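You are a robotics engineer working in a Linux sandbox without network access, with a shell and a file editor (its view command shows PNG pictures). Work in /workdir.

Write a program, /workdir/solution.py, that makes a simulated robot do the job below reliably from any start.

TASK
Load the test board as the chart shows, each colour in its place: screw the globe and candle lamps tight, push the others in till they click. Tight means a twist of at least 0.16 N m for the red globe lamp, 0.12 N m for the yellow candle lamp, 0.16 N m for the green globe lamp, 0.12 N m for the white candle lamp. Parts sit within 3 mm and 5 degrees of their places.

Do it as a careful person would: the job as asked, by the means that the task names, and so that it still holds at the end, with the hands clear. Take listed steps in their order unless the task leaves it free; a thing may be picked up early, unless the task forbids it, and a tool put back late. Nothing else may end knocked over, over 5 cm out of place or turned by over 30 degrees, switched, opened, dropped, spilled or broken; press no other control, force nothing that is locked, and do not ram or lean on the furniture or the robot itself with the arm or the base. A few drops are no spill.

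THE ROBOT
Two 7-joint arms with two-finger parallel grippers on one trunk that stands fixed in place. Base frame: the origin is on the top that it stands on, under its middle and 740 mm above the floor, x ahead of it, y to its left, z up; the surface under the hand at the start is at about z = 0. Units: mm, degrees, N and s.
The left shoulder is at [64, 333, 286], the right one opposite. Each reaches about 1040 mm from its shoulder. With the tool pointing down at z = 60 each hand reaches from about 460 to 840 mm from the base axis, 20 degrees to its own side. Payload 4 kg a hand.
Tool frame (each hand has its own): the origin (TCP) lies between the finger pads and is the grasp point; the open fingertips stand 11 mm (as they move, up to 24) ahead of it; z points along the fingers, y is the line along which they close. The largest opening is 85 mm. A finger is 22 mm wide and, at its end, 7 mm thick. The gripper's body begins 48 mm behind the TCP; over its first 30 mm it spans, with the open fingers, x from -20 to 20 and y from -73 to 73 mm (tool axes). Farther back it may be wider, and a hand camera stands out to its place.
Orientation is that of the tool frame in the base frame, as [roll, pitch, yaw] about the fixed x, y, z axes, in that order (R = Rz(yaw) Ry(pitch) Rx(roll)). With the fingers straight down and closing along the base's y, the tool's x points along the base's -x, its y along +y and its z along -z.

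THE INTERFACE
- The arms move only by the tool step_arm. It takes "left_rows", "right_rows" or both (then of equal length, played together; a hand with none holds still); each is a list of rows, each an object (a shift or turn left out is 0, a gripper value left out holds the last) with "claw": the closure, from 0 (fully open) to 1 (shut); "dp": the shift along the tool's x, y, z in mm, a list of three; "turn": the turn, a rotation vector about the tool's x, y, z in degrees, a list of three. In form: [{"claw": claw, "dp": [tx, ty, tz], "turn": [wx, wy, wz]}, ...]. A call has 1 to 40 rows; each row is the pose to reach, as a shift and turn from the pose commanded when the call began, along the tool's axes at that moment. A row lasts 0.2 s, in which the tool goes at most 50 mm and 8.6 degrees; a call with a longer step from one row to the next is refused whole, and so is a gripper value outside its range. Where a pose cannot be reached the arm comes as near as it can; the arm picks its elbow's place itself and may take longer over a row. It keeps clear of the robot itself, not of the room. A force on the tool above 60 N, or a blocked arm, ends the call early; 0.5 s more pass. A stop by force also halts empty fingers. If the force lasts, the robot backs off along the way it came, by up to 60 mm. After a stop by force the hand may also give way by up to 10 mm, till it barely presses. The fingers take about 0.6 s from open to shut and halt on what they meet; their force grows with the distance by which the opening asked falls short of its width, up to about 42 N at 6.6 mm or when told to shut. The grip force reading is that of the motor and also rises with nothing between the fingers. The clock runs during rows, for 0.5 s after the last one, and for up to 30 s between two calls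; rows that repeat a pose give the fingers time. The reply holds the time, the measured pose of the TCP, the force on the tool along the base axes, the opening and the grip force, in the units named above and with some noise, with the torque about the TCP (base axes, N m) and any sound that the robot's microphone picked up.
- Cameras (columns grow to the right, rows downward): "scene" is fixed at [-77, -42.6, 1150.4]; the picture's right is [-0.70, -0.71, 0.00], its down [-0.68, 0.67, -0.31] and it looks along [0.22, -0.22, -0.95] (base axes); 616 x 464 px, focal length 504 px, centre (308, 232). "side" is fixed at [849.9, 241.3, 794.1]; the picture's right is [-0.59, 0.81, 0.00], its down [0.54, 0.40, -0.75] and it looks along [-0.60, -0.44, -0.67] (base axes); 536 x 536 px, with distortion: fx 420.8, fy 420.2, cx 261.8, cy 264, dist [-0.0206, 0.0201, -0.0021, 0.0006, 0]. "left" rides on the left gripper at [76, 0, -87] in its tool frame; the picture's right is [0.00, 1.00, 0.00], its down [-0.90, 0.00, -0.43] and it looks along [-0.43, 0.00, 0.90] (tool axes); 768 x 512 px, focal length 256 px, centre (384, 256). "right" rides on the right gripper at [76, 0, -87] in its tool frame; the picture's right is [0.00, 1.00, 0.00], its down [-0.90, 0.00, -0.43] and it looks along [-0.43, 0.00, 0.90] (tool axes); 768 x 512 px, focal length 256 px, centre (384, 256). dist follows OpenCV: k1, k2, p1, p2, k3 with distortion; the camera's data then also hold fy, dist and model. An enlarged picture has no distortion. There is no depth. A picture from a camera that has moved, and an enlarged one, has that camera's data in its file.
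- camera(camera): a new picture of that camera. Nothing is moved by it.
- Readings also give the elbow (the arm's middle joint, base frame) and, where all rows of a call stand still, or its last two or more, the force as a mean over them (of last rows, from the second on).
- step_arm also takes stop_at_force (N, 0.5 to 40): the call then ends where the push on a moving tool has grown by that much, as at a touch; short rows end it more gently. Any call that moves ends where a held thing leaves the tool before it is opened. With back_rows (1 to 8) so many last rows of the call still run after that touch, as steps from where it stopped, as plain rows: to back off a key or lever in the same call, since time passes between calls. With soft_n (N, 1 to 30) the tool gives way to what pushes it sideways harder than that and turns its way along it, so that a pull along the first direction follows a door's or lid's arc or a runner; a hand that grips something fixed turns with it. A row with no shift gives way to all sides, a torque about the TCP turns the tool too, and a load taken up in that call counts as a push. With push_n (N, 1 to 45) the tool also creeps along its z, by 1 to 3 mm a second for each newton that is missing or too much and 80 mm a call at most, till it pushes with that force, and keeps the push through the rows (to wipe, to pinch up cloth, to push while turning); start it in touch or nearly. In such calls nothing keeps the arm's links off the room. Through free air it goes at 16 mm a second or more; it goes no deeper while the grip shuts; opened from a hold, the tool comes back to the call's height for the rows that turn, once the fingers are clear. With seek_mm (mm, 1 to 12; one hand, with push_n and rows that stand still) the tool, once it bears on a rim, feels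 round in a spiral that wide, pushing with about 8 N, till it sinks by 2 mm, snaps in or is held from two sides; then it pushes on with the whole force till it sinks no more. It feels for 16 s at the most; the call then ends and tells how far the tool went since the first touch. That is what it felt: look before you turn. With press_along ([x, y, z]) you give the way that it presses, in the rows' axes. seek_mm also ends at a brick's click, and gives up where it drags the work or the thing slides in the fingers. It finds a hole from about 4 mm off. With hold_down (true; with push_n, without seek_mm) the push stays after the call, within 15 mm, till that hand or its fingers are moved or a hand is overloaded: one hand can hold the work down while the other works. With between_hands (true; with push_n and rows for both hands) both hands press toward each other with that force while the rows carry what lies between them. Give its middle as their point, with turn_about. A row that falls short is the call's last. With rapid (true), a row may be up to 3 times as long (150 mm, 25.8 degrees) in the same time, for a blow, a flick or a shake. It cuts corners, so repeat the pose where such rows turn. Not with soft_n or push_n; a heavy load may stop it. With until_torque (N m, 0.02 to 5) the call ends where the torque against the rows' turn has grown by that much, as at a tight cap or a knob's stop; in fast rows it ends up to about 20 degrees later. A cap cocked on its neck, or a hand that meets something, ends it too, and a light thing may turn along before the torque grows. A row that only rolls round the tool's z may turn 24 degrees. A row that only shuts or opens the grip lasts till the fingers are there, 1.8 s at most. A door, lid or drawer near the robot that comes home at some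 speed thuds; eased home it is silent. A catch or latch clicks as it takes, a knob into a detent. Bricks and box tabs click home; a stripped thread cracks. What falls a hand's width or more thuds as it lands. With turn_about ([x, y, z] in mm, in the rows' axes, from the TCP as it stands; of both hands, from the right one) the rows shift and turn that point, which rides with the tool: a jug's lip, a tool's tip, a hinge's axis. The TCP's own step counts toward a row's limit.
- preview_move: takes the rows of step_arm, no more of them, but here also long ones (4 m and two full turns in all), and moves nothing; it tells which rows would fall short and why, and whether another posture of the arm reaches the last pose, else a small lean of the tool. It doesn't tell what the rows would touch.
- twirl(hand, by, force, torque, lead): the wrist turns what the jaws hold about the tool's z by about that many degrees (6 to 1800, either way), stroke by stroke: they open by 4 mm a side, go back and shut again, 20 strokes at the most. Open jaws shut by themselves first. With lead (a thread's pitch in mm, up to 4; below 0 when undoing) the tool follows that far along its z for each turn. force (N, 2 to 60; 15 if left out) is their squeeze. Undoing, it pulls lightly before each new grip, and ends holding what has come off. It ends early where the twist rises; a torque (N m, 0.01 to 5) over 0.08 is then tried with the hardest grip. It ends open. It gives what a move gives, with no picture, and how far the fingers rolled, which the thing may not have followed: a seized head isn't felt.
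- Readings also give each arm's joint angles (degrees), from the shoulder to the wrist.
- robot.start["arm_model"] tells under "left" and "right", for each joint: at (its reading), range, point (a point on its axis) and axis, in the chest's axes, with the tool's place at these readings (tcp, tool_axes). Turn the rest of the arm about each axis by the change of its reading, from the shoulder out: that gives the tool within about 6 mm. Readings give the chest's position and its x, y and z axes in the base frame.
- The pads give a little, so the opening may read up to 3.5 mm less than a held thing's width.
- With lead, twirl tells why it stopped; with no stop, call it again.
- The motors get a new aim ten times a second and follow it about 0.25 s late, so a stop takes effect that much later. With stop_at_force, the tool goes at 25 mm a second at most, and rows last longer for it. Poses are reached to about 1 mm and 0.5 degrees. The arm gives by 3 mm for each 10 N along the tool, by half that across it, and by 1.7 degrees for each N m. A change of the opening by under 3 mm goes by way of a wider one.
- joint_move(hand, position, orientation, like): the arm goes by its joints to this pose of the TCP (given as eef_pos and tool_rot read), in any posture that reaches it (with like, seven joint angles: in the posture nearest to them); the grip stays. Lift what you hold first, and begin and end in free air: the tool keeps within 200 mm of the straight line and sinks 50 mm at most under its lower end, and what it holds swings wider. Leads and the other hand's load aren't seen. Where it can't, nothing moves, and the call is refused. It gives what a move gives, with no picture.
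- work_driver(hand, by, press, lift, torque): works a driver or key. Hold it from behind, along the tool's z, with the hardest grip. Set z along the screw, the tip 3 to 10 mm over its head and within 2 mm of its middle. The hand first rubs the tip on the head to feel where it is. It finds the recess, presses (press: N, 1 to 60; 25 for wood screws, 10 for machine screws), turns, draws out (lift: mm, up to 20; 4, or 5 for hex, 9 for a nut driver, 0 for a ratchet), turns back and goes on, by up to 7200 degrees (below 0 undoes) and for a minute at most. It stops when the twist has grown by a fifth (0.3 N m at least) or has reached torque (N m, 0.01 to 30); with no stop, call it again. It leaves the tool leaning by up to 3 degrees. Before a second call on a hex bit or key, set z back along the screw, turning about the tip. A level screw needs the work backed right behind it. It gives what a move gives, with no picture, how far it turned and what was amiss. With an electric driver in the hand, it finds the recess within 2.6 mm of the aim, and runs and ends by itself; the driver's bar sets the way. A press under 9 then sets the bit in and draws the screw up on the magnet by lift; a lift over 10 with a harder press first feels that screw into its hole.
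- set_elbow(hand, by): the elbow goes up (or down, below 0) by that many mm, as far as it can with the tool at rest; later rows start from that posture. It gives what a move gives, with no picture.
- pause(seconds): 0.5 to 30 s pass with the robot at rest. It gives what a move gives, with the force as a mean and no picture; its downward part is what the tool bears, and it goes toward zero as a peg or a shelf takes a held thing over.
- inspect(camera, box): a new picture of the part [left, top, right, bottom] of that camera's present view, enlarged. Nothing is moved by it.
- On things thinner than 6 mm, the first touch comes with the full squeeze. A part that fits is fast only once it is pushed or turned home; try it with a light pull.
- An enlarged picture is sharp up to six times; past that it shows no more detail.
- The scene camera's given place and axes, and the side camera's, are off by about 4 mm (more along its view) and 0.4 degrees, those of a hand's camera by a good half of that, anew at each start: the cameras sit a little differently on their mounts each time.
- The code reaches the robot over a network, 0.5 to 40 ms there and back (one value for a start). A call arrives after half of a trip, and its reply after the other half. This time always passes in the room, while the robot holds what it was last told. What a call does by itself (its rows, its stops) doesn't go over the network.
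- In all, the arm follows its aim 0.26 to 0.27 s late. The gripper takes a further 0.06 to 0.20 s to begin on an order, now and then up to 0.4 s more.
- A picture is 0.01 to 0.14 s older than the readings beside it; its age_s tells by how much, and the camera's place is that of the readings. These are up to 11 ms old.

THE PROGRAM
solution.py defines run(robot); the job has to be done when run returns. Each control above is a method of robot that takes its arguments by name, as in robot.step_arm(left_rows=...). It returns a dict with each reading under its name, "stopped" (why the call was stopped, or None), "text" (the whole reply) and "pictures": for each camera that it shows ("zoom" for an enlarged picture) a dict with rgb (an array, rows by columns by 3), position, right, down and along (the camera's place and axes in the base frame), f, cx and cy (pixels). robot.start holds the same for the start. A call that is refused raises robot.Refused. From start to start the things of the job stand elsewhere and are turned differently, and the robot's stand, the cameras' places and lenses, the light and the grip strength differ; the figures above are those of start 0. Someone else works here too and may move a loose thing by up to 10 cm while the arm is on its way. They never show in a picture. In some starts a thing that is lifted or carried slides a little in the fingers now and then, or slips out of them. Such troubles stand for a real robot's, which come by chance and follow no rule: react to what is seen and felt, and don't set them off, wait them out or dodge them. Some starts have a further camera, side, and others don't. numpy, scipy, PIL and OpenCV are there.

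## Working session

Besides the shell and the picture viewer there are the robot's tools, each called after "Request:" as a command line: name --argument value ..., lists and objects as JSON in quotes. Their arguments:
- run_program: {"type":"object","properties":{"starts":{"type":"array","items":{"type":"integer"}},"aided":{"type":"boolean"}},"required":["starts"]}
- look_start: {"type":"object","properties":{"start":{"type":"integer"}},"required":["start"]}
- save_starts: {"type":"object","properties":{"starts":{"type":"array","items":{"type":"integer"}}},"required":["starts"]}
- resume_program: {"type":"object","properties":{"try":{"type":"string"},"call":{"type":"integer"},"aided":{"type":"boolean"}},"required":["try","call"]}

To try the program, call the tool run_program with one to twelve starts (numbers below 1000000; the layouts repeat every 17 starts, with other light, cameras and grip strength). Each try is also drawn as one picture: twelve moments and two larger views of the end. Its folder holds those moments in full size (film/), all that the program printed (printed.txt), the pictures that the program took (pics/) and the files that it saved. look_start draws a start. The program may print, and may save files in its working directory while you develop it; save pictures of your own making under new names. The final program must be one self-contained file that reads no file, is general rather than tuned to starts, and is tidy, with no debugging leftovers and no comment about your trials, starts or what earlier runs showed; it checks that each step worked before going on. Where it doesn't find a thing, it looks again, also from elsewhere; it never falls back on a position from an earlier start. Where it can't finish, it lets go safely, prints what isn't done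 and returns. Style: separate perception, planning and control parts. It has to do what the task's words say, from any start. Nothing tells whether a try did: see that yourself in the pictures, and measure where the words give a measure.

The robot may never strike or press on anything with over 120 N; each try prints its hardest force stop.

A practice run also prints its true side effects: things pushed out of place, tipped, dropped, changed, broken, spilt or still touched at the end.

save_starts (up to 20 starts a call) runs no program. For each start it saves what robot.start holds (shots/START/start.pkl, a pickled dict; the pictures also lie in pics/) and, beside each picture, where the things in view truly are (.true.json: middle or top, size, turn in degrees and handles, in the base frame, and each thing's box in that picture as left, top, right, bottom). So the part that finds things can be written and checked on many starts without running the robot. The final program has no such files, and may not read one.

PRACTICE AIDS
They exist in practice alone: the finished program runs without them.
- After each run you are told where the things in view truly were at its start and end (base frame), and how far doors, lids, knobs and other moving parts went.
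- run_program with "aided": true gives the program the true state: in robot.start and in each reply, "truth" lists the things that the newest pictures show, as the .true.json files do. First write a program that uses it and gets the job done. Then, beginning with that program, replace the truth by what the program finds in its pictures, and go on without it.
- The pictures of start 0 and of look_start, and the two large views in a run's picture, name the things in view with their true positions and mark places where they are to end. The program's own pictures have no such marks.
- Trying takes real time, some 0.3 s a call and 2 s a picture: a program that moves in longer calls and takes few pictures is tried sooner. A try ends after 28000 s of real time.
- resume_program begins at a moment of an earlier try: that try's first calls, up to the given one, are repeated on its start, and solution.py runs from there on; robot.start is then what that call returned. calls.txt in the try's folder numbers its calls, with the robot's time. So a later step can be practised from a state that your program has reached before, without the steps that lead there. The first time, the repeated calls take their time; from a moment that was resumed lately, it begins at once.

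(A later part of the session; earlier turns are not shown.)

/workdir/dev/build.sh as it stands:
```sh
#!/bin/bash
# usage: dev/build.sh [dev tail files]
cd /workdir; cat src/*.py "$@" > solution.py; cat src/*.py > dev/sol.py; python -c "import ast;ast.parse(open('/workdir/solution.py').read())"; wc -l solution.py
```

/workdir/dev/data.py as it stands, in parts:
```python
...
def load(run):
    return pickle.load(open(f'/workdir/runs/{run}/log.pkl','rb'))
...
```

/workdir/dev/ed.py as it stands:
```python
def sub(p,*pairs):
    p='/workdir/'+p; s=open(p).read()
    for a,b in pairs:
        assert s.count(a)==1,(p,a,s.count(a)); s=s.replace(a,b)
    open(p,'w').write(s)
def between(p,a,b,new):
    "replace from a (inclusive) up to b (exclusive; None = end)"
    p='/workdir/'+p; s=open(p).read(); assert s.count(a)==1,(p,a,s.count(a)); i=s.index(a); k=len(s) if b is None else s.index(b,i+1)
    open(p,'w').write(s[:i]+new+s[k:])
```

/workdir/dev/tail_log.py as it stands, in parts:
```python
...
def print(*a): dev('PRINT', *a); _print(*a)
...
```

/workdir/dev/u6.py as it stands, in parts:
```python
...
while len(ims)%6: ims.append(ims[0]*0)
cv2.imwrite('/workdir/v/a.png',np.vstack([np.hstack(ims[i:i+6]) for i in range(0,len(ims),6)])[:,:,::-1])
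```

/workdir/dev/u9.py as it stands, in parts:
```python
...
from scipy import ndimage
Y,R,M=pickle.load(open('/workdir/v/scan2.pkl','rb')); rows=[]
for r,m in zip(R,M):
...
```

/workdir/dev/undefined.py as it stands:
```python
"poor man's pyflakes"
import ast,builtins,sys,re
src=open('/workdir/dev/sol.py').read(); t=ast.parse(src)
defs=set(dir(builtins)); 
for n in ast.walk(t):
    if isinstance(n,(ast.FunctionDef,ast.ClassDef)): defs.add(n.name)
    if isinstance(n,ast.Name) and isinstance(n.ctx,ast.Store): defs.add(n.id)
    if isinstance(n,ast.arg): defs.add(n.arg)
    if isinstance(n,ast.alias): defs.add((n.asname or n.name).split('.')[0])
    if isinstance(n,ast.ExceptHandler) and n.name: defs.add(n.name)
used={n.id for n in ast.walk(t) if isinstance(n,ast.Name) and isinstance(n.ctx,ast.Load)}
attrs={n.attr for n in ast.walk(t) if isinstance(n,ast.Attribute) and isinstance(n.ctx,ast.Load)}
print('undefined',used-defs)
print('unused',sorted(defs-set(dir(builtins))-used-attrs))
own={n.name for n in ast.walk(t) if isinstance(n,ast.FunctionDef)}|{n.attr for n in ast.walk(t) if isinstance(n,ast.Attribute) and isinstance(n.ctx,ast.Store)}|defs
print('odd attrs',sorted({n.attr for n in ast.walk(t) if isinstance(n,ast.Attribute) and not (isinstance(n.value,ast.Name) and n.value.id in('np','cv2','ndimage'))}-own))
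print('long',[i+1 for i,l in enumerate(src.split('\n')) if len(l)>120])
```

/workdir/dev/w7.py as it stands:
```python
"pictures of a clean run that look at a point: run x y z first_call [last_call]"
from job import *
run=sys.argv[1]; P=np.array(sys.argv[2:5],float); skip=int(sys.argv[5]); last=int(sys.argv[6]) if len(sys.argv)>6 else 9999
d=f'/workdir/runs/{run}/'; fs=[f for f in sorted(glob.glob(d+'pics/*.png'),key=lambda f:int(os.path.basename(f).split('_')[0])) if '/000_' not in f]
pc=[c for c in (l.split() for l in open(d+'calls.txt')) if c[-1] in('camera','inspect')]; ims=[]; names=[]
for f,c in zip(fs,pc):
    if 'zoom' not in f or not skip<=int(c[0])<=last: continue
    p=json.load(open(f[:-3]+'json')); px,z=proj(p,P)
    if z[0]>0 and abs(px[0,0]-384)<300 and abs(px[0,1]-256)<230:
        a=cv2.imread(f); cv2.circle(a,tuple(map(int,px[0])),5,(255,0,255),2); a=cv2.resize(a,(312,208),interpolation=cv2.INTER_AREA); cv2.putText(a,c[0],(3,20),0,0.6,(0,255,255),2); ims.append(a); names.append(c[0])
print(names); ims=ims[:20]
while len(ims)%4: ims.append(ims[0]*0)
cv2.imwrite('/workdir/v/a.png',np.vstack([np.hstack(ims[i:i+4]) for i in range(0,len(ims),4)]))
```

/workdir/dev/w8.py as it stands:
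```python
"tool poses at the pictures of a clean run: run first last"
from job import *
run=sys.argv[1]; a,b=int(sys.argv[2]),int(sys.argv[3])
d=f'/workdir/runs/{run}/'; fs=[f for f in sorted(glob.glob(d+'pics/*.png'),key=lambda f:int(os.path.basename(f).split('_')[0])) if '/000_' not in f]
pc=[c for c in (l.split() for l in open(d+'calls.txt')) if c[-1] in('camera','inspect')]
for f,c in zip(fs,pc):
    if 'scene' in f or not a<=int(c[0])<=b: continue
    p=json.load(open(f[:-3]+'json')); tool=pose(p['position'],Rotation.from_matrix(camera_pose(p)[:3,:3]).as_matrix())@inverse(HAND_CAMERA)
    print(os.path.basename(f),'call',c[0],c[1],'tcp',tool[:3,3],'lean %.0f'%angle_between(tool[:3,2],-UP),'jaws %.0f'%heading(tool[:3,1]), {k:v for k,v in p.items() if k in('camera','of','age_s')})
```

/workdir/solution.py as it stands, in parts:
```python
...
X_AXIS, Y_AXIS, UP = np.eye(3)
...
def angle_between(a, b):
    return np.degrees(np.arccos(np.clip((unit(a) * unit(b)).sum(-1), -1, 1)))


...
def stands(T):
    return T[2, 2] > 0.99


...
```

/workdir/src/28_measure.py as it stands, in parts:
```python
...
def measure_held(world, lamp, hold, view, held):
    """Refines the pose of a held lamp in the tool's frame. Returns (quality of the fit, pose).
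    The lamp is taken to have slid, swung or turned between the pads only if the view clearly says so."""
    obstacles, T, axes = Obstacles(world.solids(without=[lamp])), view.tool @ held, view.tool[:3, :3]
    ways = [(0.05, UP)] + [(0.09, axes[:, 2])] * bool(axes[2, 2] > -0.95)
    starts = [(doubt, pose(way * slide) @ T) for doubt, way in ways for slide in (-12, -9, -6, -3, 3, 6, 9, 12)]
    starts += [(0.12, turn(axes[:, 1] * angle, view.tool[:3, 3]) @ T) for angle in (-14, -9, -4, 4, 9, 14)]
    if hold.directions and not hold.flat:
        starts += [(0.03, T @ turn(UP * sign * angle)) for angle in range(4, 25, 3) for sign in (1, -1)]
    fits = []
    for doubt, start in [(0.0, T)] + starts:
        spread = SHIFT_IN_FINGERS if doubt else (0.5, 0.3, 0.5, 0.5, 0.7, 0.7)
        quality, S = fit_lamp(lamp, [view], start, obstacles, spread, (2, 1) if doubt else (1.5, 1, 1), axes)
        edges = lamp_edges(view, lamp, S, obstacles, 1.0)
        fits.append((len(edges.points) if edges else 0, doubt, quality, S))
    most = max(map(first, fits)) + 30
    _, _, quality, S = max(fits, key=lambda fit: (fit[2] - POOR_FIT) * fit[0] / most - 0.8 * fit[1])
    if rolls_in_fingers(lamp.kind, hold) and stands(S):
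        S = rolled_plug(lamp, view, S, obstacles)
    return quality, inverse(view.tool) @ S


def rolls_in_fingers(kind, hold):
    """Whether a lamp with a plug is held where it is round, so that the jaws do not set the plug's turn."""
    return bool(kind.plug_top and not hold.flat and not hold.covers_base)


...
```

Request:
run_program --starts '[34012,34013,34014,34015,34016,34017,34018,34019,34020,34021,34022,34023]'

```text
start 34012: the program ran to its end; ended at 819 s after 568 calls; force stops 0; side effects: none; picture: runs/042_start34012/film.png
truly, at the start (base frame, mm): blue spot lamp middle [393.0, 31.0, 24.0], turned 173.0 degrees; orange spot lamp middle [242.0, 557.0, 30.0], turned -40.0 degrees; pink capsule lamp middle [461.0, -88.0, 29.0], turned -12.0 degrees; purple capsule lamp middle [401.0, 434.0, 29.0], turned -55.0 degrees; red globe lamp middle [140.0, 175.0, 20.0], turned 102.0 degrees; yellow candle lamp middle [399.0, 350.0, 47.0], turned 16.0 degrees; green globe lamp middle [428.0, 505.0, 44.0], turned -148.0 degrees; white candle lamp middle [88.0, 42.0, 47.0], turned 82.0 degrees; black tube lamp middle [381.0, 280.0, 51.0], turned 61.0 degrees; teal tube lamp middle [154.0, 17.0, 51.0], turned 79.0 degrees; loading chart middle [556.0, 192.0, 133.0], turned -84.0 degrees; lamp carrier middle [268.0, 472.0, 13.0], turned -88.0 degrees; lamp carrier middle [310.0, -165.0, 13.0], turned -90.0 degrees
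truly, at the end (base frame, mm): blue spot lamp middle [249.0, 180.0, 52.0], turned -90.0 degrees; orange spot lamp middle [249.0, 60.0, 52.0], turned -90.0 degrees; pink capsule lamp middle [249.0, 240.0, 57.0], turned 89.0 degrees; purple capsule lamp middle [249.0, 120.0, 57.0], turned -91.0 degrees; red globe lamp middle [325.0, 276.0, 72.0], turned 94.0 degrees; yellow candle lamp middle [325.0, 192.0, 75.0], turned -16.0 degrees; green globe lamp middle [325.0, 108.0, 72.0], turned 156.0 degrees; white candle lamp middle [325.0, 24.0, 75.0], turned 111.0 degrees; black tube lamp middle [249.0, 300.0, 79.0], turned 90.0 degrees; teal tube lamp middle [249.0, 0.0, 79.0], turned 90.0 degrees
All lamps are in their sockets.

start 34013: the program ran to its end; ended at 864 s after 598 calls; force stops 0; side effects: none; picture: runs/042_start34013/film.png
truly, at the start (base frame, mm): blue spot lamp middle [182.0, -546.0, 24.0], turned -113.0 degrees; orange spot lamp middle [513.0, 279.0, 24.0], turned 78.0 degrees; pink capsule lamp middle [206.0, -330.0, 29.0], turned -42.0 degrees; purple capsule lamp middle [362.0, 350.0, 35.0], turned 54.0 degrees; red globe lamp middle [403.0, 20.0, 44.0], turned -137.0 degrees; yellow candle lamp middle [156.0, 439.0, 47.0], turned 47.0 degrees; green globe lamp middle [172.0, 319.0, 44.0], turned -129.0 degrees; white candle lamp middle [291.0, -502.0, 47.0], turned 12.0 degrees; black tube lamp middle [434.0, 345.0, 51.0], turned -153.0 degrees; teal tube lamp middle [406.0, -349.0, 51.0], turned -144.0 degrees; lamp carrier middle [310.0, -365.0, 13.0], turned -90.0 degrees; loading chart middle [594.0, -95.0, 133.0], turned -102.0 degrees; parts crate middle [620.0, -510.0, 45.0], turned -92.0 degrees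; lamp carrier middle [310.0, 265.0, 13.0], turned -90.0 degrees
truly, at the end (base frame, mm): blue spot lamp middle [249.0, -20.0, 52.0], turned 90.0 degrees; orange spot lamp middle [249.0, -140.0, 52.0], turned 91.0 degrees; pink capsule lamp middle [249.0, 40.0, 57.0], turned -90.0 degrees; purple capsule lamp middle [249.0, -80.0, 57.0], turned -91.0 degrees; red globe lamp middle [325.0, 76.0, 72.0], turned -130.0 degrees; yellow candle lamp middle [325.0, -8.0, 75.0], turned -88.0 degrees; green globe lamp middle [325.0, -92.0, 72.0], turned 51.0 degrees; white candle lamp middle [325.0, -176.0, 75.0], turned 74.0 degrees; black tube lamp middle [249.0, 100.0, 79.0], turned 90.0 degrees; teal tube lamp middle [249.0, -200.0, 79.0], turned -90.0 degrees
All lamps are in their sockets.

start 34014: the program ran to its end; ended at 789 s after 539 calls; force stops 0; side effects: none; picture: runs/042_start34014/film.png
truly, at the start (base frame, mm): blue spot lamp middle [278.0, -345.0, 24.0], turned -119.0 degrees; orange spot lamp middle [504.0, 399.0, 24.0], turned -164.0 degrees; pink capsule lamp middle [441.0, -45.0, 29.0], turned 44.0 degrees; purple capsule lamp middle [431.0, 346.0, 29.0], turned -39.0 degrees; red globe lamp middle [155.0, -257.0, 44.0], turned -45.0 degrees; yellow candle lamp middle [451.0, 596.0, 47.0], turned -91.0 degrees; green globe lamp middle [170.0, 383.0, 44.0], turned 134.0 degrees; white candle lamp middle [426.0, 76.0, 47.0], turned 133.0 degrees; black tube lamp middle [341.0, 624.0, 8.0], turned -175.0 degrees; teal tube lamp middle [279.0, -194.0, 57.0], turned -13.0 degrees; loading chart middle [584.0, 89.0, 133.0], turned -86.0 degrees; lamp carrier middle [280.0, -151.0, 13.0], turned -90.0 degrees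; lamp carrier middle [310.0, 465.0, 13.0], turned -90.0 degrees; parts crate middle [620.0, -310.0, 45.0], turned -92.0 degrees
truly, at the end (base frame, mm): blue spot lamp middle [249.0, 180.0, 52.0], turned 90.0 degrees; orange spot lamp middle [249.0, 60.0, 52.0], turned 89.0 degrees; pink capsule lamp middle [249.0, 240.0, 57.0], turned 91.0 degrees; purple capsule lamp middle [249.0, 120.0, 57.0], turned -90.0 degrees; red globe lamp middle [325.0, 276.0, 72.0], turned 36.0 degrees; yellow candle lamp middle [325.0, 192.0, 75.0], turned -143.0 degrees; green globe lamp middle [325.0, 108.0, 72.0], turned -3.0 degrees; white candle lamp middle [325.0, 24.0, 75.0], turned 144.0 degrees; black tube lamp middle [249.0, 300.0, 79.0], turned 90.0 degrees; teal tube lamp middle [249.0, 0.0, 79.0], turned 90.0 degrees
All lamps are in their sockets.

start 34015: the program ran to its end; ended at 771 s after 557 calls; force stops 0; side effects: none; picture: runs/042_start34015/film.png
truly, at the start (base frame, mm): blue spot lamp middle [320.0, -178.0, 30.0], turned 134.0 degrees; orange spot lamp middle [148.0, 256.0, 24.0], turned 104.0 degrees; pink capsule lamp middle [136.0, -103.0, 29.0], turned -43.0 degrees; purple capsule lamp middle [204.0, 468.0, 29.0], turned 139.0 degrees; red globe lamp middle [254.0, -425.0, 44.0], turned -159.0 degrees; yellow candle lamp middle [438.0, 384.0, 47.0], turned -167.0 degrees; green globe lamp middle [422.0, 297.0, 20.0], turned -98.0 degrees; white candle lamp middle [424.0, -335.0, 47.0], turned 79.0 degrees; black tube lamp middle [313.0, 351.0, 57.0], turned 32.0 degrees; teal tube lamp middle [112.0, -165.0, 51.0], turned 126.0 degrees; loading chart middle [536.0, -34.0, 133.0], turned -80.0 degrees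; lamp carrier middle [310.0, -265.0, 13.0], turned -90.0 degrees; lamp carrier middle [310.0, 365.0, 13.0], turned -90.0 degrees; parts crate middle [620.0, -410.0, 45.0], turned -92.0 degrees
truly, at the end (base frame, mm): blue spot lamp middle [249.0, 80.0, 52.0], turned 90.0 degrees; orange spot lamp middle [249.0, -40.0, 52.0], turned 90.0 degrees; pink capsule lamp middle [249.0, 140.0, 57.0], turned -89.0 degrees; purple capsule lamp middle [249.0, 20.0, 57.0], turned 89.0 degrees; red globe lamp middle [325.0, 176.0, 72.0], turned 15.0 degrees; yellow candle lamp middle [325.0, 92.0, 75.0], turned 142.0 degrees; green globe lamp middle [325.0, 8.0, 72.0], turned -87.0 degrees; white candle lamp middle [325.0, -76.0, 75.0], turned 28.0 degrees; black tube lamp middle [249.0, 200.0, 79.0], turned -90.0 degrees; teal tube lamp middle [249.0, -100.0, 79.0], turned 90.0 degrees
All lamps are in their sockets.

start 34016: the program ran to its end; ended at 1108 s after 774 calls; force stops 0; side effects: none; picture: runs/042_start34016/film.png
truly, at the start (base frame, mm): blue spot lamp middle [288.0, -355.0, 17.0], turned -40.0 degrees; orange spot lamp middle [386.0, 175.0, 24.0], turned 104.0 degrees; pink capsule lamp middle [152.0, -76.0, 29.0], turned 166.0 degrees; purple capsule lamp middle [145.0, 370.0, 29.0], turned 110.0 degrees; red globe lamp middle [320.0, -213.0, 44.0], turned -56.0 degrees; yellow candle lamp middle [115.0, 126.0, 47.0], turned 157.0 degrees; green globe lamp middle [450.0, 287.0, 44.0], turned 79.0 degrees; white candle lamp middle [228.0, -396.0, 47.0], turned 15.0 degrees; black tube lamp middle [141.0, 271.0, 51.0], turned -59.0 degrees; teal tube lamp middle [234.0, -279.0, 51.0], turned 53.0 degrees; loading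 chart middle [585.0, -82.0, 133.0], turned -82.0 degrees; lamp carrier middle [362.0, -328.0, 13.0], turned -94.0 degrees; parts crate middle [620.0, -460.0, 45.0], turned -92.0 degrees; lamp carrier middle [310.0, 315.0, 13.0], turned -90.0 degrees
truly, at the end (base frame, mm): blue spot lamp middle [249.0, 30.0, 52.0], turned 90.0 degrees; orange spot lamp middle [249.0, -90.0, 52.0], turned 91.0 degrees; pink capsule lamp middle [249.0, 90.0, 57.0], turned -89.0 degrees; purple capsule lamp middle [249.0, -30.0, 57.0], turned 90.0 degrees; red globe lamp middle [325.0, 126.0, 72.0], turned -22.0 degrees; yellow candle lamp middle [325.0, 42.0, 75.0], turned 137.0 degrees; green globe lamp middle [325.0, -42.0, 72.0], turned 40.0 degrees; white candle lamp middle [325.0, -126.0, 75.0], turned 161.0 degrees; black tube lamp middle [249.0, 150.0, 79.0], turned 90.0 degrees; teal tube lamp middle [249.0, -150.0, 79.0], turned 91.0 degrees
Setback: the purple capsule lamp did not click in.
Setback: the purple capsule lamp is no longer where it was.
Setback: the purple capsule lamp could not be measured.
All lamps are in their sockets.

start 34017: the program ran to its end; ended at 855 s after 614 calls; force stops 0; side effects: none; picture: runs/042_start34017/film.png
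truly, at the start (base frame, mm): blue spot lamp middle [404.0, -424.0, 24.0], turned -48.0 degrees; orange spot lamp middle [152.0, 67.0, 24.0], turned 104.0 degrees; pink capsule lamp middle [112.0, -631.0, 29.0], turned 102.0 degrees; purple capsule lamp middle [213.0, 154.0, 29.0], turned 55.0 degrees; red globe lamp middle [322.0, -505.0, 50.0], turned -112.0 degrees; yellow candle lamp middle [145.0, -47.0, 47.0], turned 106.0 degrees; green globe lamp middle [398.0, 207.0, 44.0], turned -127.0 degrees; white candle lamp middle [416.0, -313.0, 47.0], turned -49.0 degrees; black tube lamp middle [427.0, 80.0, 51.0], turned -82.0 degrees; teal tube lamp middle [486.0, -653.0, 51.0], turned 72.0 degrees; lamp carrier middle [331.0, -593.0, 13.0], turned -86.0 degrees; lamp carrier middle [310.0, 65.0, 13.0], turned -90.0 degrees; loading chart middle [564.0, -150.0, 133.0], turned -88.0 degrees; parts crate middle [620.0, -710.0, 45.0], turned -92.0 degrees
truly, at the end (base frame, mm): blue spot lamp middle [249.0, -220.0, 52.0], turned -89.0 degrees; orange spot lamp middle [249.0, -340.0, 52.0], turned -90.0 degrees; pink capsule lamp middle [249.0, -160.0, 57.0], turned -91.0 degrees; purple capsule lamp middle [249.0, -280.0, 57.0], turned 88.0 degrees; red globe lamp middle [325.0, -124.0, 72.0], turned -101.0 degrees; yellow candle lamp middle [325.0, -208.0, 75.0], turned 56.0 degrees; green globe lamp middle [325.0, -292.0, 72.0], turned -170.0 degrees; white candle lamp middle [325.0, -376.0, 75.0], turned -50.0 degrees; black tube lamp middle [249.0, -100.0, 79.0], turned -90.0 degrees; teal tube lamp middle [249.0, -400.0, 79.0], turned 90.0 degrees
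All lamps are in their sockets.

start 34018: the program ran to its end; ended at 768 s after 554 calls; force stops 0; side effects: none; picture: runs/042_start34018/film.png
truly, at the start (base frame, mm): blue spot lamp middle [359.0, -641.0, 24.0], turned 173.0 degrees; orange spot lamp middle [378.0, -65.0, 24.0], turned -115.0 degrees; pink capsule lamp middle [294.0, -343.0, 27.0], turned -108.0 degrees; purple capsule lamp middle [120.0, 17.0, 29.0], turned 95.0 degrees; red globe lamp middle [415.0, -315.0, 44.0], turned 7.0 degrees; yellow candle lamp middle [532.0, 244.0, 47.0], turned 15.0 degrees; green globe lamp middle [85.0, 169.0, 44.0], turned -37.0 degrees; white candle lamp middle [140.0, -419.0, 47.0], turned 80.0 degrees; black tube lamp middle [420.0, 58.0, 51.0], turned -20.0 degrees; teal tube lamp middle [407.0, -203.0, 51.0], turned 47.0 degrees; loading chart middle [573.0, -138.0, 133.0], turned -94.0 degrees; lamp carrier middle [310.0, 165.0, 13.0], turned -90.0 degrees; lamp carrier middle [329.0, -455.0, 13.0], turned -89.0 degrees; parts crate middle [620.0, -610.0, 45.0], turned -92.0 degrees
truly, at the end (base frame, mm): blue spot lamp middle [249.0, -120.0, 52.0], turned -90.0 degrees; orange spot lamp middle [249.0, -240.0, 52.0], turned -91.0 degrees; pink capsule lamp middle [249.0, -60.0, 57.0], turned 90.0 degrees; purple capsule lamp middle [249.0, -180.0, 57.0], turned 90.0 degrees; red globe lamp middle [325.0, -24.0, 72.0], turned 63.0 degrees; yellow candle lamp middle [325.0, -108.0, 75.0], turned -40.0 degrees; green globe lamp middle [325.0, -192.0, 72.0], turned -146.0 degrees; white candle lamp middle [325.0, -276.0, 75.0], turned -167.0 degrees; black tube lamp middle [249.0, 0.0, 79.0], turned -90.0 degrees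; teal tube lamp middle [249.0, -300.0, 79.0], turned 90.0 degrees
Setback: the green globe lamp could not be measured.
Setback: the purple capsule lamp could not be measured.
All lamps are in their sockets.

start 34019: the program ran to its end; ended at 759 s after 517 calls; force stops 0; side effects: none; picture: runs/042_start34019/film.png
truly, at the start (base frame, mm): blue spot lamp middle [479.0, -321.0, 24.0], turned 173.0 degrees; orange spot lamp middle [382.0, 23.0, 24.0], turned -93.0 degrees; pink capsule lamp middle [144.0, -188.0, 29.0], turned 77.0 degrees; purple capsule lamp middle [419.0, -68.0, 29.0], turned 49.0 degrees; red globe lamp middle [319.0, -446.0, 50.0], turned 96.0 degrees; yellow candle lamp middle [201.0, 166.0, 47.0], turned -168.0 degrees; green globe lamp middle [547.0, 221.0, 44.0], turned -16.0 degrees; white candle lamp middle [98.0, -417.0, 47.0], turned 15.0 degrees; black tube lamp middle [83.0, 99.0, 51.0], turned -27.0 degrees; teal tube lamp middle [130.0, -274.0, 51.0], turned -73.0 degrees; loading chart middle [559.0, -64.0, 133.0], turned -90.0 degrees; lamp carrier middle [314.0, -365.0, 13.0], turned -90.0 degrees; parts crate middle [620.0, -510.0, 45.0], turned -92.0 degrees; lamp carrier middle [310.0, 265.0, 13.0], turned -90.0 degrees
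truly, at the end (base frame, mm): blue spot lamp middle [249.0, -20.0, 52.0], turned -91.0 degrees; orange spot lamp middle [249.0, -140.0, 52.0], turned -90.0 degrees; pink capsule lamp middle [249.0, 40.0, 57.0], turned 90.0 degrees; purple capsule lamp middle [249.0, -80.0, 57.0], turned 89.0 degrees; red globe lamp middle [325.0, 76.0, 72.0], turned -178.0 degrees; yellow candle lamp middle [325.0, -8.0, 75.0], turned -180.0 degrees; green globe lamp middle [325.0, -92.0, 72.0], turned -55.0 degrees; white candle lamp middle [325.0, -176.0, 75.0], turned -167.0 degrees; black tube lamp middle [249.0, 100.0, 79.0], turned -90.0 degrees; teal tube lamp middle [249.0, -200.0, 79.0], turned -91.0 degrees
All lamps are in their sockets.

start 34020: the program ran to its end; ended at 952 s after 657 calls; force stops 0; side effects: none; picture: runs/042_start34020/film.png
truly, at the start (base frame, mm): blue spot lamp middle [379.0, -273.0, 24.0], turned 33.0 degrees; orange spot lamp middle [117.0, 431.0, 24.0], turned -100.0 degrees; pink capsule lamp middle [47.0, -165.0, 29.0], turned -159.0 degrees; purple capsule lamp middle [195.0, 421.0, 29.0], turned -162.0 degrees; red globe lamp middle [157.0, -92.0, 44.0], turned -92.0 degrees; yellow candle lamp middle [171.0, 518.0, 47.0], turned -105.0 degrees; green globe lamp middle [271.0, 442.0, 22.0], turned 148.0 degrees; white candle lamp middle [143.0, -239.0, 47.0], turned -97.0 degrees; black tube lamp middle [426.0, 208.0, 51.0], turned 14.0 degrees; teal tube lamp middle [429.0, -115.0, 51.0], turned 117.0 degrees; lamp carrier middle [310.0, -115.0, 13.0], turned -90.0 degrees; loading chart middle [575.0, 120.0, 133.0], turned -94.0 degrees; lamp carrier middle [338.0, 541.0, 13.0], turned -101.0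 degrees; parts crate middle [620.0, -260.0, 45.0], turned -92.0 degrees
truly, at the end (base frame, mm): blue spot lamp middle [249.0, 230.0, 52.0], turned -87.0 degrees; orange spot lamp middle [249.0, 110.0, 52.0], turned 90.0 degrees; pink capsule lamp middle [249.0, 290.0, 57.0], turned -90.0 degrees; purple capsule lamp middle [249.0, 170.0, 57.0], turned -90.0 degrees; red globe lamp middle [325.0, 326.0, 72.0], turned -22.0 degrees; yellow candle lamp middle [325.0, 242.0, 75.0], turned -98.0 degrees; green globe lamp middle [325.0, 158.0, 72.0], turned -99.0 degrees; white candle lamp middle [325.0, 74.0, 75.0], turned -47.0 degrees; black tube lamp middle [249.0, 350.0, 79.0], turned 90.0 degrees; teal tube lamp middle [249.0, 50.0, 79.0], turned 90.0 degrees
Setback: the blue spot lamp is no longer where it was.
All lamps are in their sockets.

start 34021: the program ran to its end; ended at 1043 s after 732 calls; force stops 0; side effects: none; picture: runs/042_start34021/film.png
truly, at the start (base frame, mm): blue spot lamp middle [198.0, -558.0, 24.0], turned 8.0 degrees; orange spot lamp middle [251.0, 63.0, 24.0], turned 73.0 degrees; pink capsule lamp middle [228.0, -624.0, 29.0], turned 109.0 degrees; purple capsule lamp middle [439.0, 118.0, 29.0], turned -120.0 degrees; red globe lamp middle [402.0, -296.0, 44.0], turned 64.0 degrees; yellow candle lamp middle [358.0, 310.0, 47.0], turned 54.0 degrees; green globe lamp middle [80.0, 107.0, 44.0], turned -18.0 degrees; white candle lamp middle [192.0, -461.0, 18.0], turned -152.0 degrees; black tube lamp middle [417.0, -54.0, 51.0], turned -15.0 degrees; teal tube lamp middle [412.0, -405.0, 51.0], turned -161.0 degrees; loading chart middle [580.0, -208.0, 133.0], turned -99.0 degrees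; lamp carrier middle [310.0, 165.0, 13.0], turned -90.0 degrees; lamp carrier middle [310.0, -465.0, 13.0], turned -90.0 degrees
truly, at the end (base frame, mm): blue spot lamp middle [249.0, -120.0, 52.0], turned 90.0 degrees; orange spot lamp middle [249.0, -240.0, 52.0], turned -90.0 degrees; pink capsule lamp middle [249.0, -60.0, 57.0], turned -90.0 degrees; purple capsule lamp middle [249.0, -180.0, 57.0], turned -93.0 degrees; red globe lamp middle [325.0, -24.0, 72.0], turned 114.0 degrees; yellow candle lamp middle [325.0, -108.0, 75.0], turned -4.0 degrees; green globe lamp middle [325.0, -192.0, 72.0], turned 27.0 degrees; white candle lamp middle [325.0, -276.0, 75.0], turned 122.0 degrees; black tube lamp middle [249.0, 0.0, 79.0], turned 90.0 degrees; teal tube lamp middle [249.0, -300.0, 79.0], turned -90.0 degrees
Setback: the green globe lamp could not be measured.
All lamps are in their sockets.

start 34022: the program ran to its end; ended at 867 s after 620 calls; force stops 0; side effects: none; picture: runs/042_start34022/film.png
truly, at the start (base frame, mm): blue spot lamp middle [464.0, -218.0, 24.0], turned 136.0 degrees; orange spot lamp middle [234.0, 437.0, 30.0], turned 0.0 degrees; pink capsule lamp middle [212.0, -97.0, 35.0], turned 29.0 degrees; purple capsule lamp middle [386.0, 217.0, 29.0], turned -169.0 degrees; red globe lamp middle [381.0, -108.0, 44.0], turned -29.0 degrees; yellow candle lamp middle [189.0, 285.0, 47.0], turned -131.0 degrees; green globe lamp middle [423.0, 555.0, 44.0], turned -45.0 degrees; white candle lamp middle [188.0, 74.0, 47.0], turned 35.0 degrees; black tube lamp middle [428.0, 284.0, 8.0], turned -160.0 degrees; teal tube lamp middle [457.0, -131.0, 51.0], turned 81.0 degrees; loading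 chart middle [573.0, 199.0, 133.0], turned -73.0 degrees; parts crate middle [620.0, -260.0, 45.0], turned -92.0 degrees; lamp carrier middle [189.0, -129.0, 13.0], turned -73.0 degrees; lamp carrier middle [271.0, 522.0, 13.0], turned -71.0 degrees
truly, at the end (base frame, mm): blue spot lamp middle [249.0, 230.0, 52.0], turned -90.0 degrees; orange spot lamp middle [249.0, 110.0, 52.0], turned -88.0 degrees; pink capsule lamp middle [249.0, 290.0, 57.0], turned 89.0 degrees; purple capsule lamp middle [249.0, 170.0, 57.0], turned 92.0 degrees; red globe lamp middle [325.0, 326.0, 72.0], turned 21.0 degrees; yellow candle lamp middle [325.0, 242.0, 75.0], turned -6.0 degrees; green globe lamp middle [325.0, 158.0, 72.0], turned -112.0 degrees; white candle lamp middle [325.0, 74.0, 75.0], turned 57.0 degrees; black tube lamp middle [249.0, 350.0, 79.0], turned -91.0 degrees; teal tube lamp middle [249.0, 50.0, 79.0], turned 90.0 degrees
All lamps are in their sockets.

start 34023: the program ran to its end; ended at 838 s after 610 calls; force stops 0; side effects: none; picture: runs/042_start34023/film.png
truly, at the start (base frame, mm): blue spot lamp middle [190.0, -592.0, 24.0], turned -109.0 degrees; orange spot lamp middle [498.0, 79.0, 24.0], turned -74.0 degrees; pink capsule lamp middle [480.0, -622.0, 29.0], turned 27.0 degrees; purple capsule lamp middle [179.0, -69.0, 29.0], turned 110.0 degrees; red globe lamp middle [388.0, -204.0, 44.0], turned 37.0 degrees; yellow candle lamp middle [399.0, 229.0, 47.0], turned 11.0 degrees; green globe lamp middle [138.0, 93.0, 44.0], turned -164.0 degrees; white candle lamp middle [297.0, -735.0, 47.0], turned -171.0 degrees; black tube lamp middle [84.0, 24.0, 51.0], turned 130.0 degrees; teal tube lamp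 middle [412.0, -274.0, 51.0], turned 12.0 degrees; lamp carrier middle [310.0, 65.0, 13.0], turned -90.0 degrees; loading chart middle [573.0, -244.0, 133.0], turned -86.0 degrees; lamp carrier middle [310.0, -565.0, 13.0], turned -90.0 degrees
truly, at the end (base frame, mm): blue spot lamp middle [249.0, -220.0, 52.0], turned -91.0 degrees; orange spot lamp middle [249.0, -340.0, 52.0], turned -90.0 degrees; pink capsule lamp middle [249.0, -160.0, 57.0], turned 91.0 degrees; purple capsule lamp middle [249.0, -280.0, 57.0], turned 90.0 degrees; red globe lamp middle [325.0, -124.0, 72.0], turned 65.0 degrees; yellow candle lamp middle [325.0, -208.0, 75.0], turned -17.0 degrees; green globe lamp middle [325.0, -292.0, 72.0], turned 129.0 degrees; white candle lamp middle [325.0, -376.0, 75.0], turned 150.0 degrees; black tube lamp middle [249.0, -100.0, 79.0], turned -90.0 degrees; teal tube lamp middle [249.0, -400.0, 79.0], turned -90.0 degrees
Setback: no way was found to move the black tube lamp.
All lamps are in their sockets.
```

```bash
cd /workdir && md5sum solution.py runs/042_start34016/solution.py && cd dev && python w7.py 042_start34016 249 -30 45 330 && cp ../v/a.png ../v/b.png; python w8.py 042_start34016 330 774 | awk '{print $3,$6,$7,$8,$9,$10,$11,$12,$13}' | cut -c1-60 | paste - - | head -75
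```

```text
50972b8c9530e8c4e62fe20fcf3cd7d4  solution.py
50972b8c9530e8c4e62fe20fcf3cd7d4  runs/042_start34016/solution.py
['435', '483', '491', '499', '637', '665', '732', '762', '771']
367 [324.8 -42.8 160.9] lean 0 jaws -8 {'age_s':	372 [ 284.9 -596.5 160.9] lean 0 jaws -110
373 [ 284.9 -596.6 161. ] lean 0 jaws	376 [ 432.1 -196.2 158.1] lean 0 jaws -130
379 [ 386.2 -451.3 160.3] lean 0 jaws -140	382 [ 402.5 -737. 157.2] lean 0 jaws 130
389 [ 280.9 -364.2 85.8] lean 41 jaws -46	392 [ 277.5 -364.7 38. ] lean 40 jaws
396 [ 278.4 -364.8 58.1] lean 40 jaws -45	399 [ 178. -471.3 80.7] lean 46 jaws -45
409 [ 363.5 -506.9 158.8] lean 0 jaws -90	410 [ 363.4 -506.8 158.8] lean 0 jaws -90
413 [ 177.5 -659.4 160.5] lean 0 jaws -160	416 [ 113.2 -631. 158.9] lean 0 jaws 160
419 [ 227.8 -785.7 157.9] lean 1 jaws 110	423 [ 166.1 -480.1 79.8] lean 49 jaws 136
426 [ 170.4 -480.3 35.2] lean 48 jaws 136	432 [ 169.6 -480.2 53.4] lean 48 jaws 136
435 [245.5 34.2 125.9] lean 11 jaws -105 {'age_s':	444 [246.4 28.9 155.3] lean 10 jaws -105 {'age_s':
447 [226. 124.9 158.3] lean 0 jaws -80 {'age_s':	448 [226. 124.8 158.1] lean 0 jaws -80 {'age_s':
451 [391.5 245.3 158.9] lean 0 jaws -30 {'age_s':	454 [145.2 147.2 158.5] lean 1 jaws -100 {'age_s':
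464 [153.2 373.4 98.7] lean 45 jaws -70 {'age_s':	467 [150.4 371.7 51.1] lean 45 jaws -70 {'age_s':
471 [152.2 371.9 69. ] lean 45 jaws -70	475 [243.7 -30.3 115.8] lean 46 jaws 110 {'age_s':
483 [238. -29. 105.1] lean 48 jaws 82 {'age_s':	491 [237.2 -29.2 106. ] lean 47 jaws 82
499 [237.8 -29.8 106.1] lean 47 jaws 82 {'age_s':	508 [458.4 296.4 88.5] lean 46 jaws -112 {'age_s':
518 [544.8 331. 159.6] lean 0 jaws -120 {'age_s':	522 [546.3 329.6 341.3] lean 0 jaws -120 {'age_s':
525 [471.6 478.3 338. ] lean 0 jaws -100	528 [362.5 582.2 341.6] lean 1 jaws -80 {'age_s':
531 [477.2 573.5 158.2] lean 0 jaws -90 {'age_s':	532 [476.8 573.5 158.2] lean 0 jaws -90 {'age_s':
535 [722.7 327.3 158.6] lean 0 jaws -150 {'age_s':	538 [286.7 460.5 159.4] lean 0 jaws -30 {'age_s':
541 [286. 458.7 159.5] lean 0 jaws -30 {'age_s':	548 [489.4 284.6 54.2] lean 0 jaws -113 {'age_s':
551 [486.8 283.4 28.9] lean 0 jaws -113 {'age_s':	555 [489.1 284.8 49.9] lean 0 jaws -113 {'age_s':
559 [449.2 500.9 68.3] lean 1 jaws 67 {'age_s':	570 [255.7 561.4 160.4] lean 0 jaws 80 {'age_s':
571 [255.8 561.4 160.3] lean 0 jaws 80 {'age_s':	575 [346.1 224.9 157.8] lean 0 jaws -110 {'age_s':
578 [304.7 241.5 160.5] lean 0 jaws -140 {'age_s':	581 [189.3 105.5 159.4] lean 0 jaws -150 {'age_s':
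587 [447.2 501.1 57.5] lean 0 jaws -112 {'age_s':	591 [303.6 417.7 340.8] lean 0 jaws -160 {'age_s':
594 [148.5 574.2 339. ] lean 0 jaws -20	597 [598.5 523. 337.3] lean 0 jaws 20 {'age_s':
600 [363.1 581.3 159.9] lean 0 jaws 70 {'age_s':	601 [363.1 581.3 159.9] lean 0 jaws 70 {'age_s':
605 [316.1 284.5 159.8] lean 0 jaws -130 {'age_s':	608 [429.6 193.7 159.8] lean 0 jaws -110 {'age_s':
611 [324. 177.6 159.5] lean 0 jaws -150 {'age_s':	615 [514.6 485.5 56.5] lean 55 jaws -110 {'age_s':
617 [512.9 484.5 24.3] lean 55 jaws -110 {'age_s':	621 [513.9 483.1 44.4] lean 54 jaws -110 {'age_s':
625 [234.6 -24.6 121.2] lean 37 jaws 71 {'age_s':	637 [232.6 -25. 160.7] lean 37 jaws 77 {'age_s':
644 [303.2 418.9 159.9] lean 0 jaws -70 {'age_s':	645 [303.2 418.9 159.9] lean 0 jaws -70 {'age_s':
648 [544.6 327. 160. ] lean 0 jaws -120	651 [374. -39.7 159.2] lean 0 jaws -110 {'age_s':
655 [387.1 175.8 83.2] lean 12 jaws -93 {'age_s':	658 [387.1 173.7 51.4] lean 12 jaws -93 {'age_s':
662 [387.3 174.2 70.1] lean 12 jaws -93 {'age_s':	665 [251.2 -90.8 118. ] lean 12 jaws -105
674 [250.4 -92.6 152.9] lean 12 jaws -105 {'age_s':	677 [ 255.6 -210.1 157.7] lean 0 jaws -130
678 [ 255.8 -210.5 157.5] lean 0 jaws -130	681 [292.5 132.1 159.2] lean 0 jaws -130 {'age_s':
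684 [259.1 163.5 160.3] lean 0 jaws -100 {'age_s':	687 [ 393.1 -245.1 159.6] lean 0 jaws 150
690 [343.5 -7.8 160.1] lean 0 jaws -140 {'age_s':	693 [303.7 -90.4 159. ] lean 0 jaws -120
697 [150.9 -76.5 100.7] lean 0 jaws 90 {'age_s':	700 [152.4 -77.8 50.9] lean 0 jaws 90 {'age_s':
705 [152.5 -77.1 71.3] lean 0 jaws 90 {'age_s':	708 [247.6 90.4 118.3] lean 1 jaws -165 {'age_s':
714 [249.3 88.3 156.9] lean 1 jaws -165 {'age_s':	717 [ 146.7 -147.8 156.6] lean 0 jaws 160
718 [ 146.8 -147.9 156.7] lean 0 jaws 160	722 [ 233. -278.1 141.3] lean 0 jaws 144
725 [ 235.2 -279.2 89.1] lean 0 jaws 143	729 [ 233.4 -279.5 108.7] lean 0 jaws 142
732 [ 249.7 -148.8 157.3] lean 0 jaws 180	741 [ 248. -150.9 150.4] lean 0 jaws -180
748 [137.4 103. 157.4] lean 0 jaws 50 {'age_s':	749 [137.2 103. 157.4] lean 0 jaws 50 {'age_s':
754 [143. 267. 144.3] lean 24 jaws -149 {'age_s':	756 [143.8 266.5 86.9] lean 24 jaws -149 {'age_s':
759 [143.8 266.7 107.7] lean 24 jaws -149 {'age_s':	762 [248.8 152.8 154.7] lean 24 jaws -0 {'age_s':
768 [250.2 153.5 151.2] lean 23 jaws -0 {'age_s':	771 [233.8 -27.5 159.7] lean 0 jaws -90 {'age_s':
```

View /workdir/v/b.png

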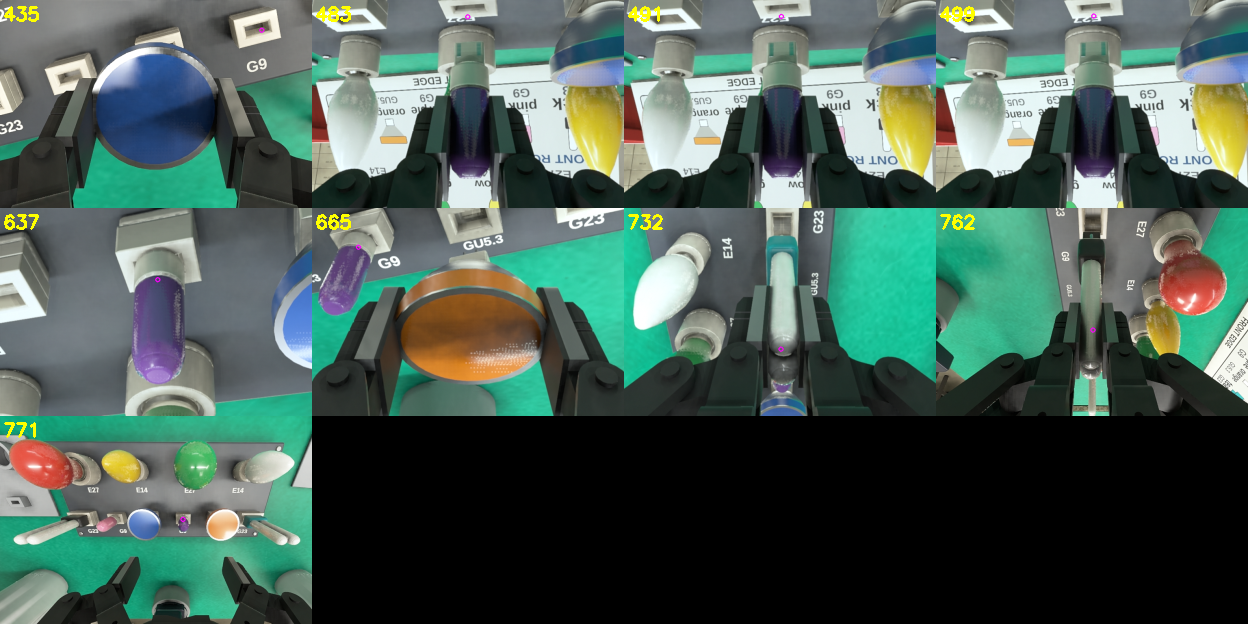

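View /workdir/runs/042_start34016/film.png

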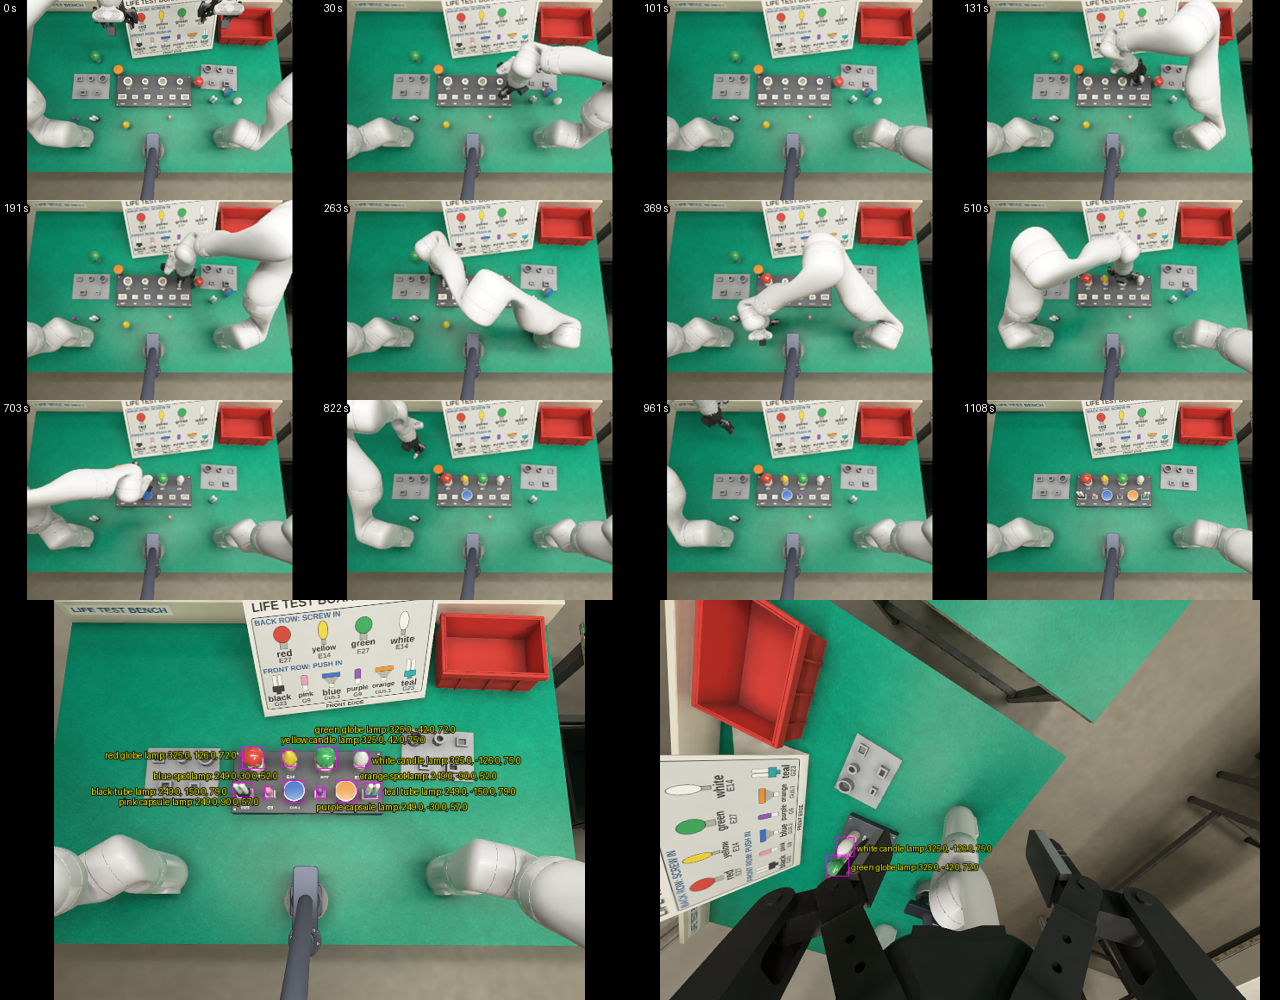

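```bash
cd /workdir/dev && python - <<'EOF'
import subprocess,cv2,numpy as np,pickle
L=subprocess.run('python w8.py 042_start34016 464 484',shell=True,capture_output=True,text=True).stdout.strip().split('\n')
ims=[]
for l in L:
    a=cv2.resize(cv2.imread('/workdir/runs/042_start34016/pics/'+l.split()[0])[0:300,274:494],None,fx=1.4,fy=1.4); cv2.putText(a,l.split()[2],(3,20),0,0.7,(0,255,255),2); ims.append(a)
cv2.imwrite('/workdir/v/a.png',np.hstack(ims))
Y,R,M=pickle.load(open('/workdir/v/scan2.pkl','rb'))
print(np.histogram([m[4] for m in M],[0,6,18,30,40,60])[0], [round(m[1]) for m in M if m[4]>30])
EOF
```

```text
[68 37  9  8  5] [0, 0, 4, -7, 2, 3, 1, -1, -1, 1, -2, -1, 0, 1]
```

View /workdir/v/a.png

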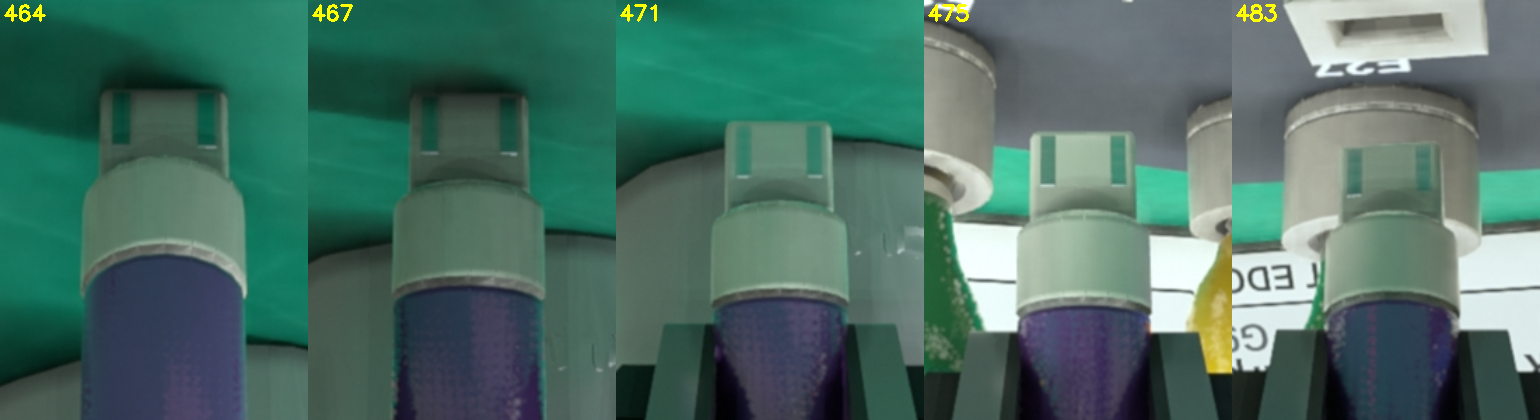

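```bash
cd /workdir && cp solution.py bak/solution_2304.py && cd dev && python - <<'EOF'
from ed import sub
sub('src/28_measure.py',
("""    if rolls_in_fingers(lamp.kind, hold) and stands(S):
""","""    from_above = angle_between(axes[:, 2], -UP) < 30        # a level view doesn't tell which way a plug is turned
    if rolls_in_fingers(lamp.kind, hold) and stands(S) and from_above:
"""))
EOF
cd .. && dev/build.sh && md5sum solution.py && diff bak/solution_2304.py solution.py; cd dev && python undefined.py | grep -v odd
```

```text
2738 solution.py
c969d9fd9e0734411fb5f6af056dce3b  solution.py
1231c1231,1232
<     if rolls_in_fingers(lamp.kind, hold) and stands(S):
---
>     from_above = angle_between(axes[:, 2], -UP) < 30        # a level view doesn't tell which way a plug is turned
>     if rolls_in_fingers(lamp.kind, hold) and stands(S) and from_above:
undefined set()
unused ['_', '__init__', '__str__', 'run']
long []
```

```bash
cd /workdir; md5sum solution.py bak/solution_2304.py; diff solution.py bak/solution_2304.py; python -m py_compile solution.py && echo ok
```

```text
c969d9fd9e0734411fb5f6af056dce3b  solution.py
50972b8c9530e8c4e62fe20fcf3cd7d4  bak/solution_2304.py
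1231,1232c1231
<     from_above = angle_between(axes[:, 2], -UP) < 30        # a level view doesn't tell which way a plug is turned
<     if rolls_in_fingers(lamp.kind, hold) and stands(S) and from_above:
---
>     if rolls_in_fingers(lamp.kind, hold) and stands(S):
ok
```

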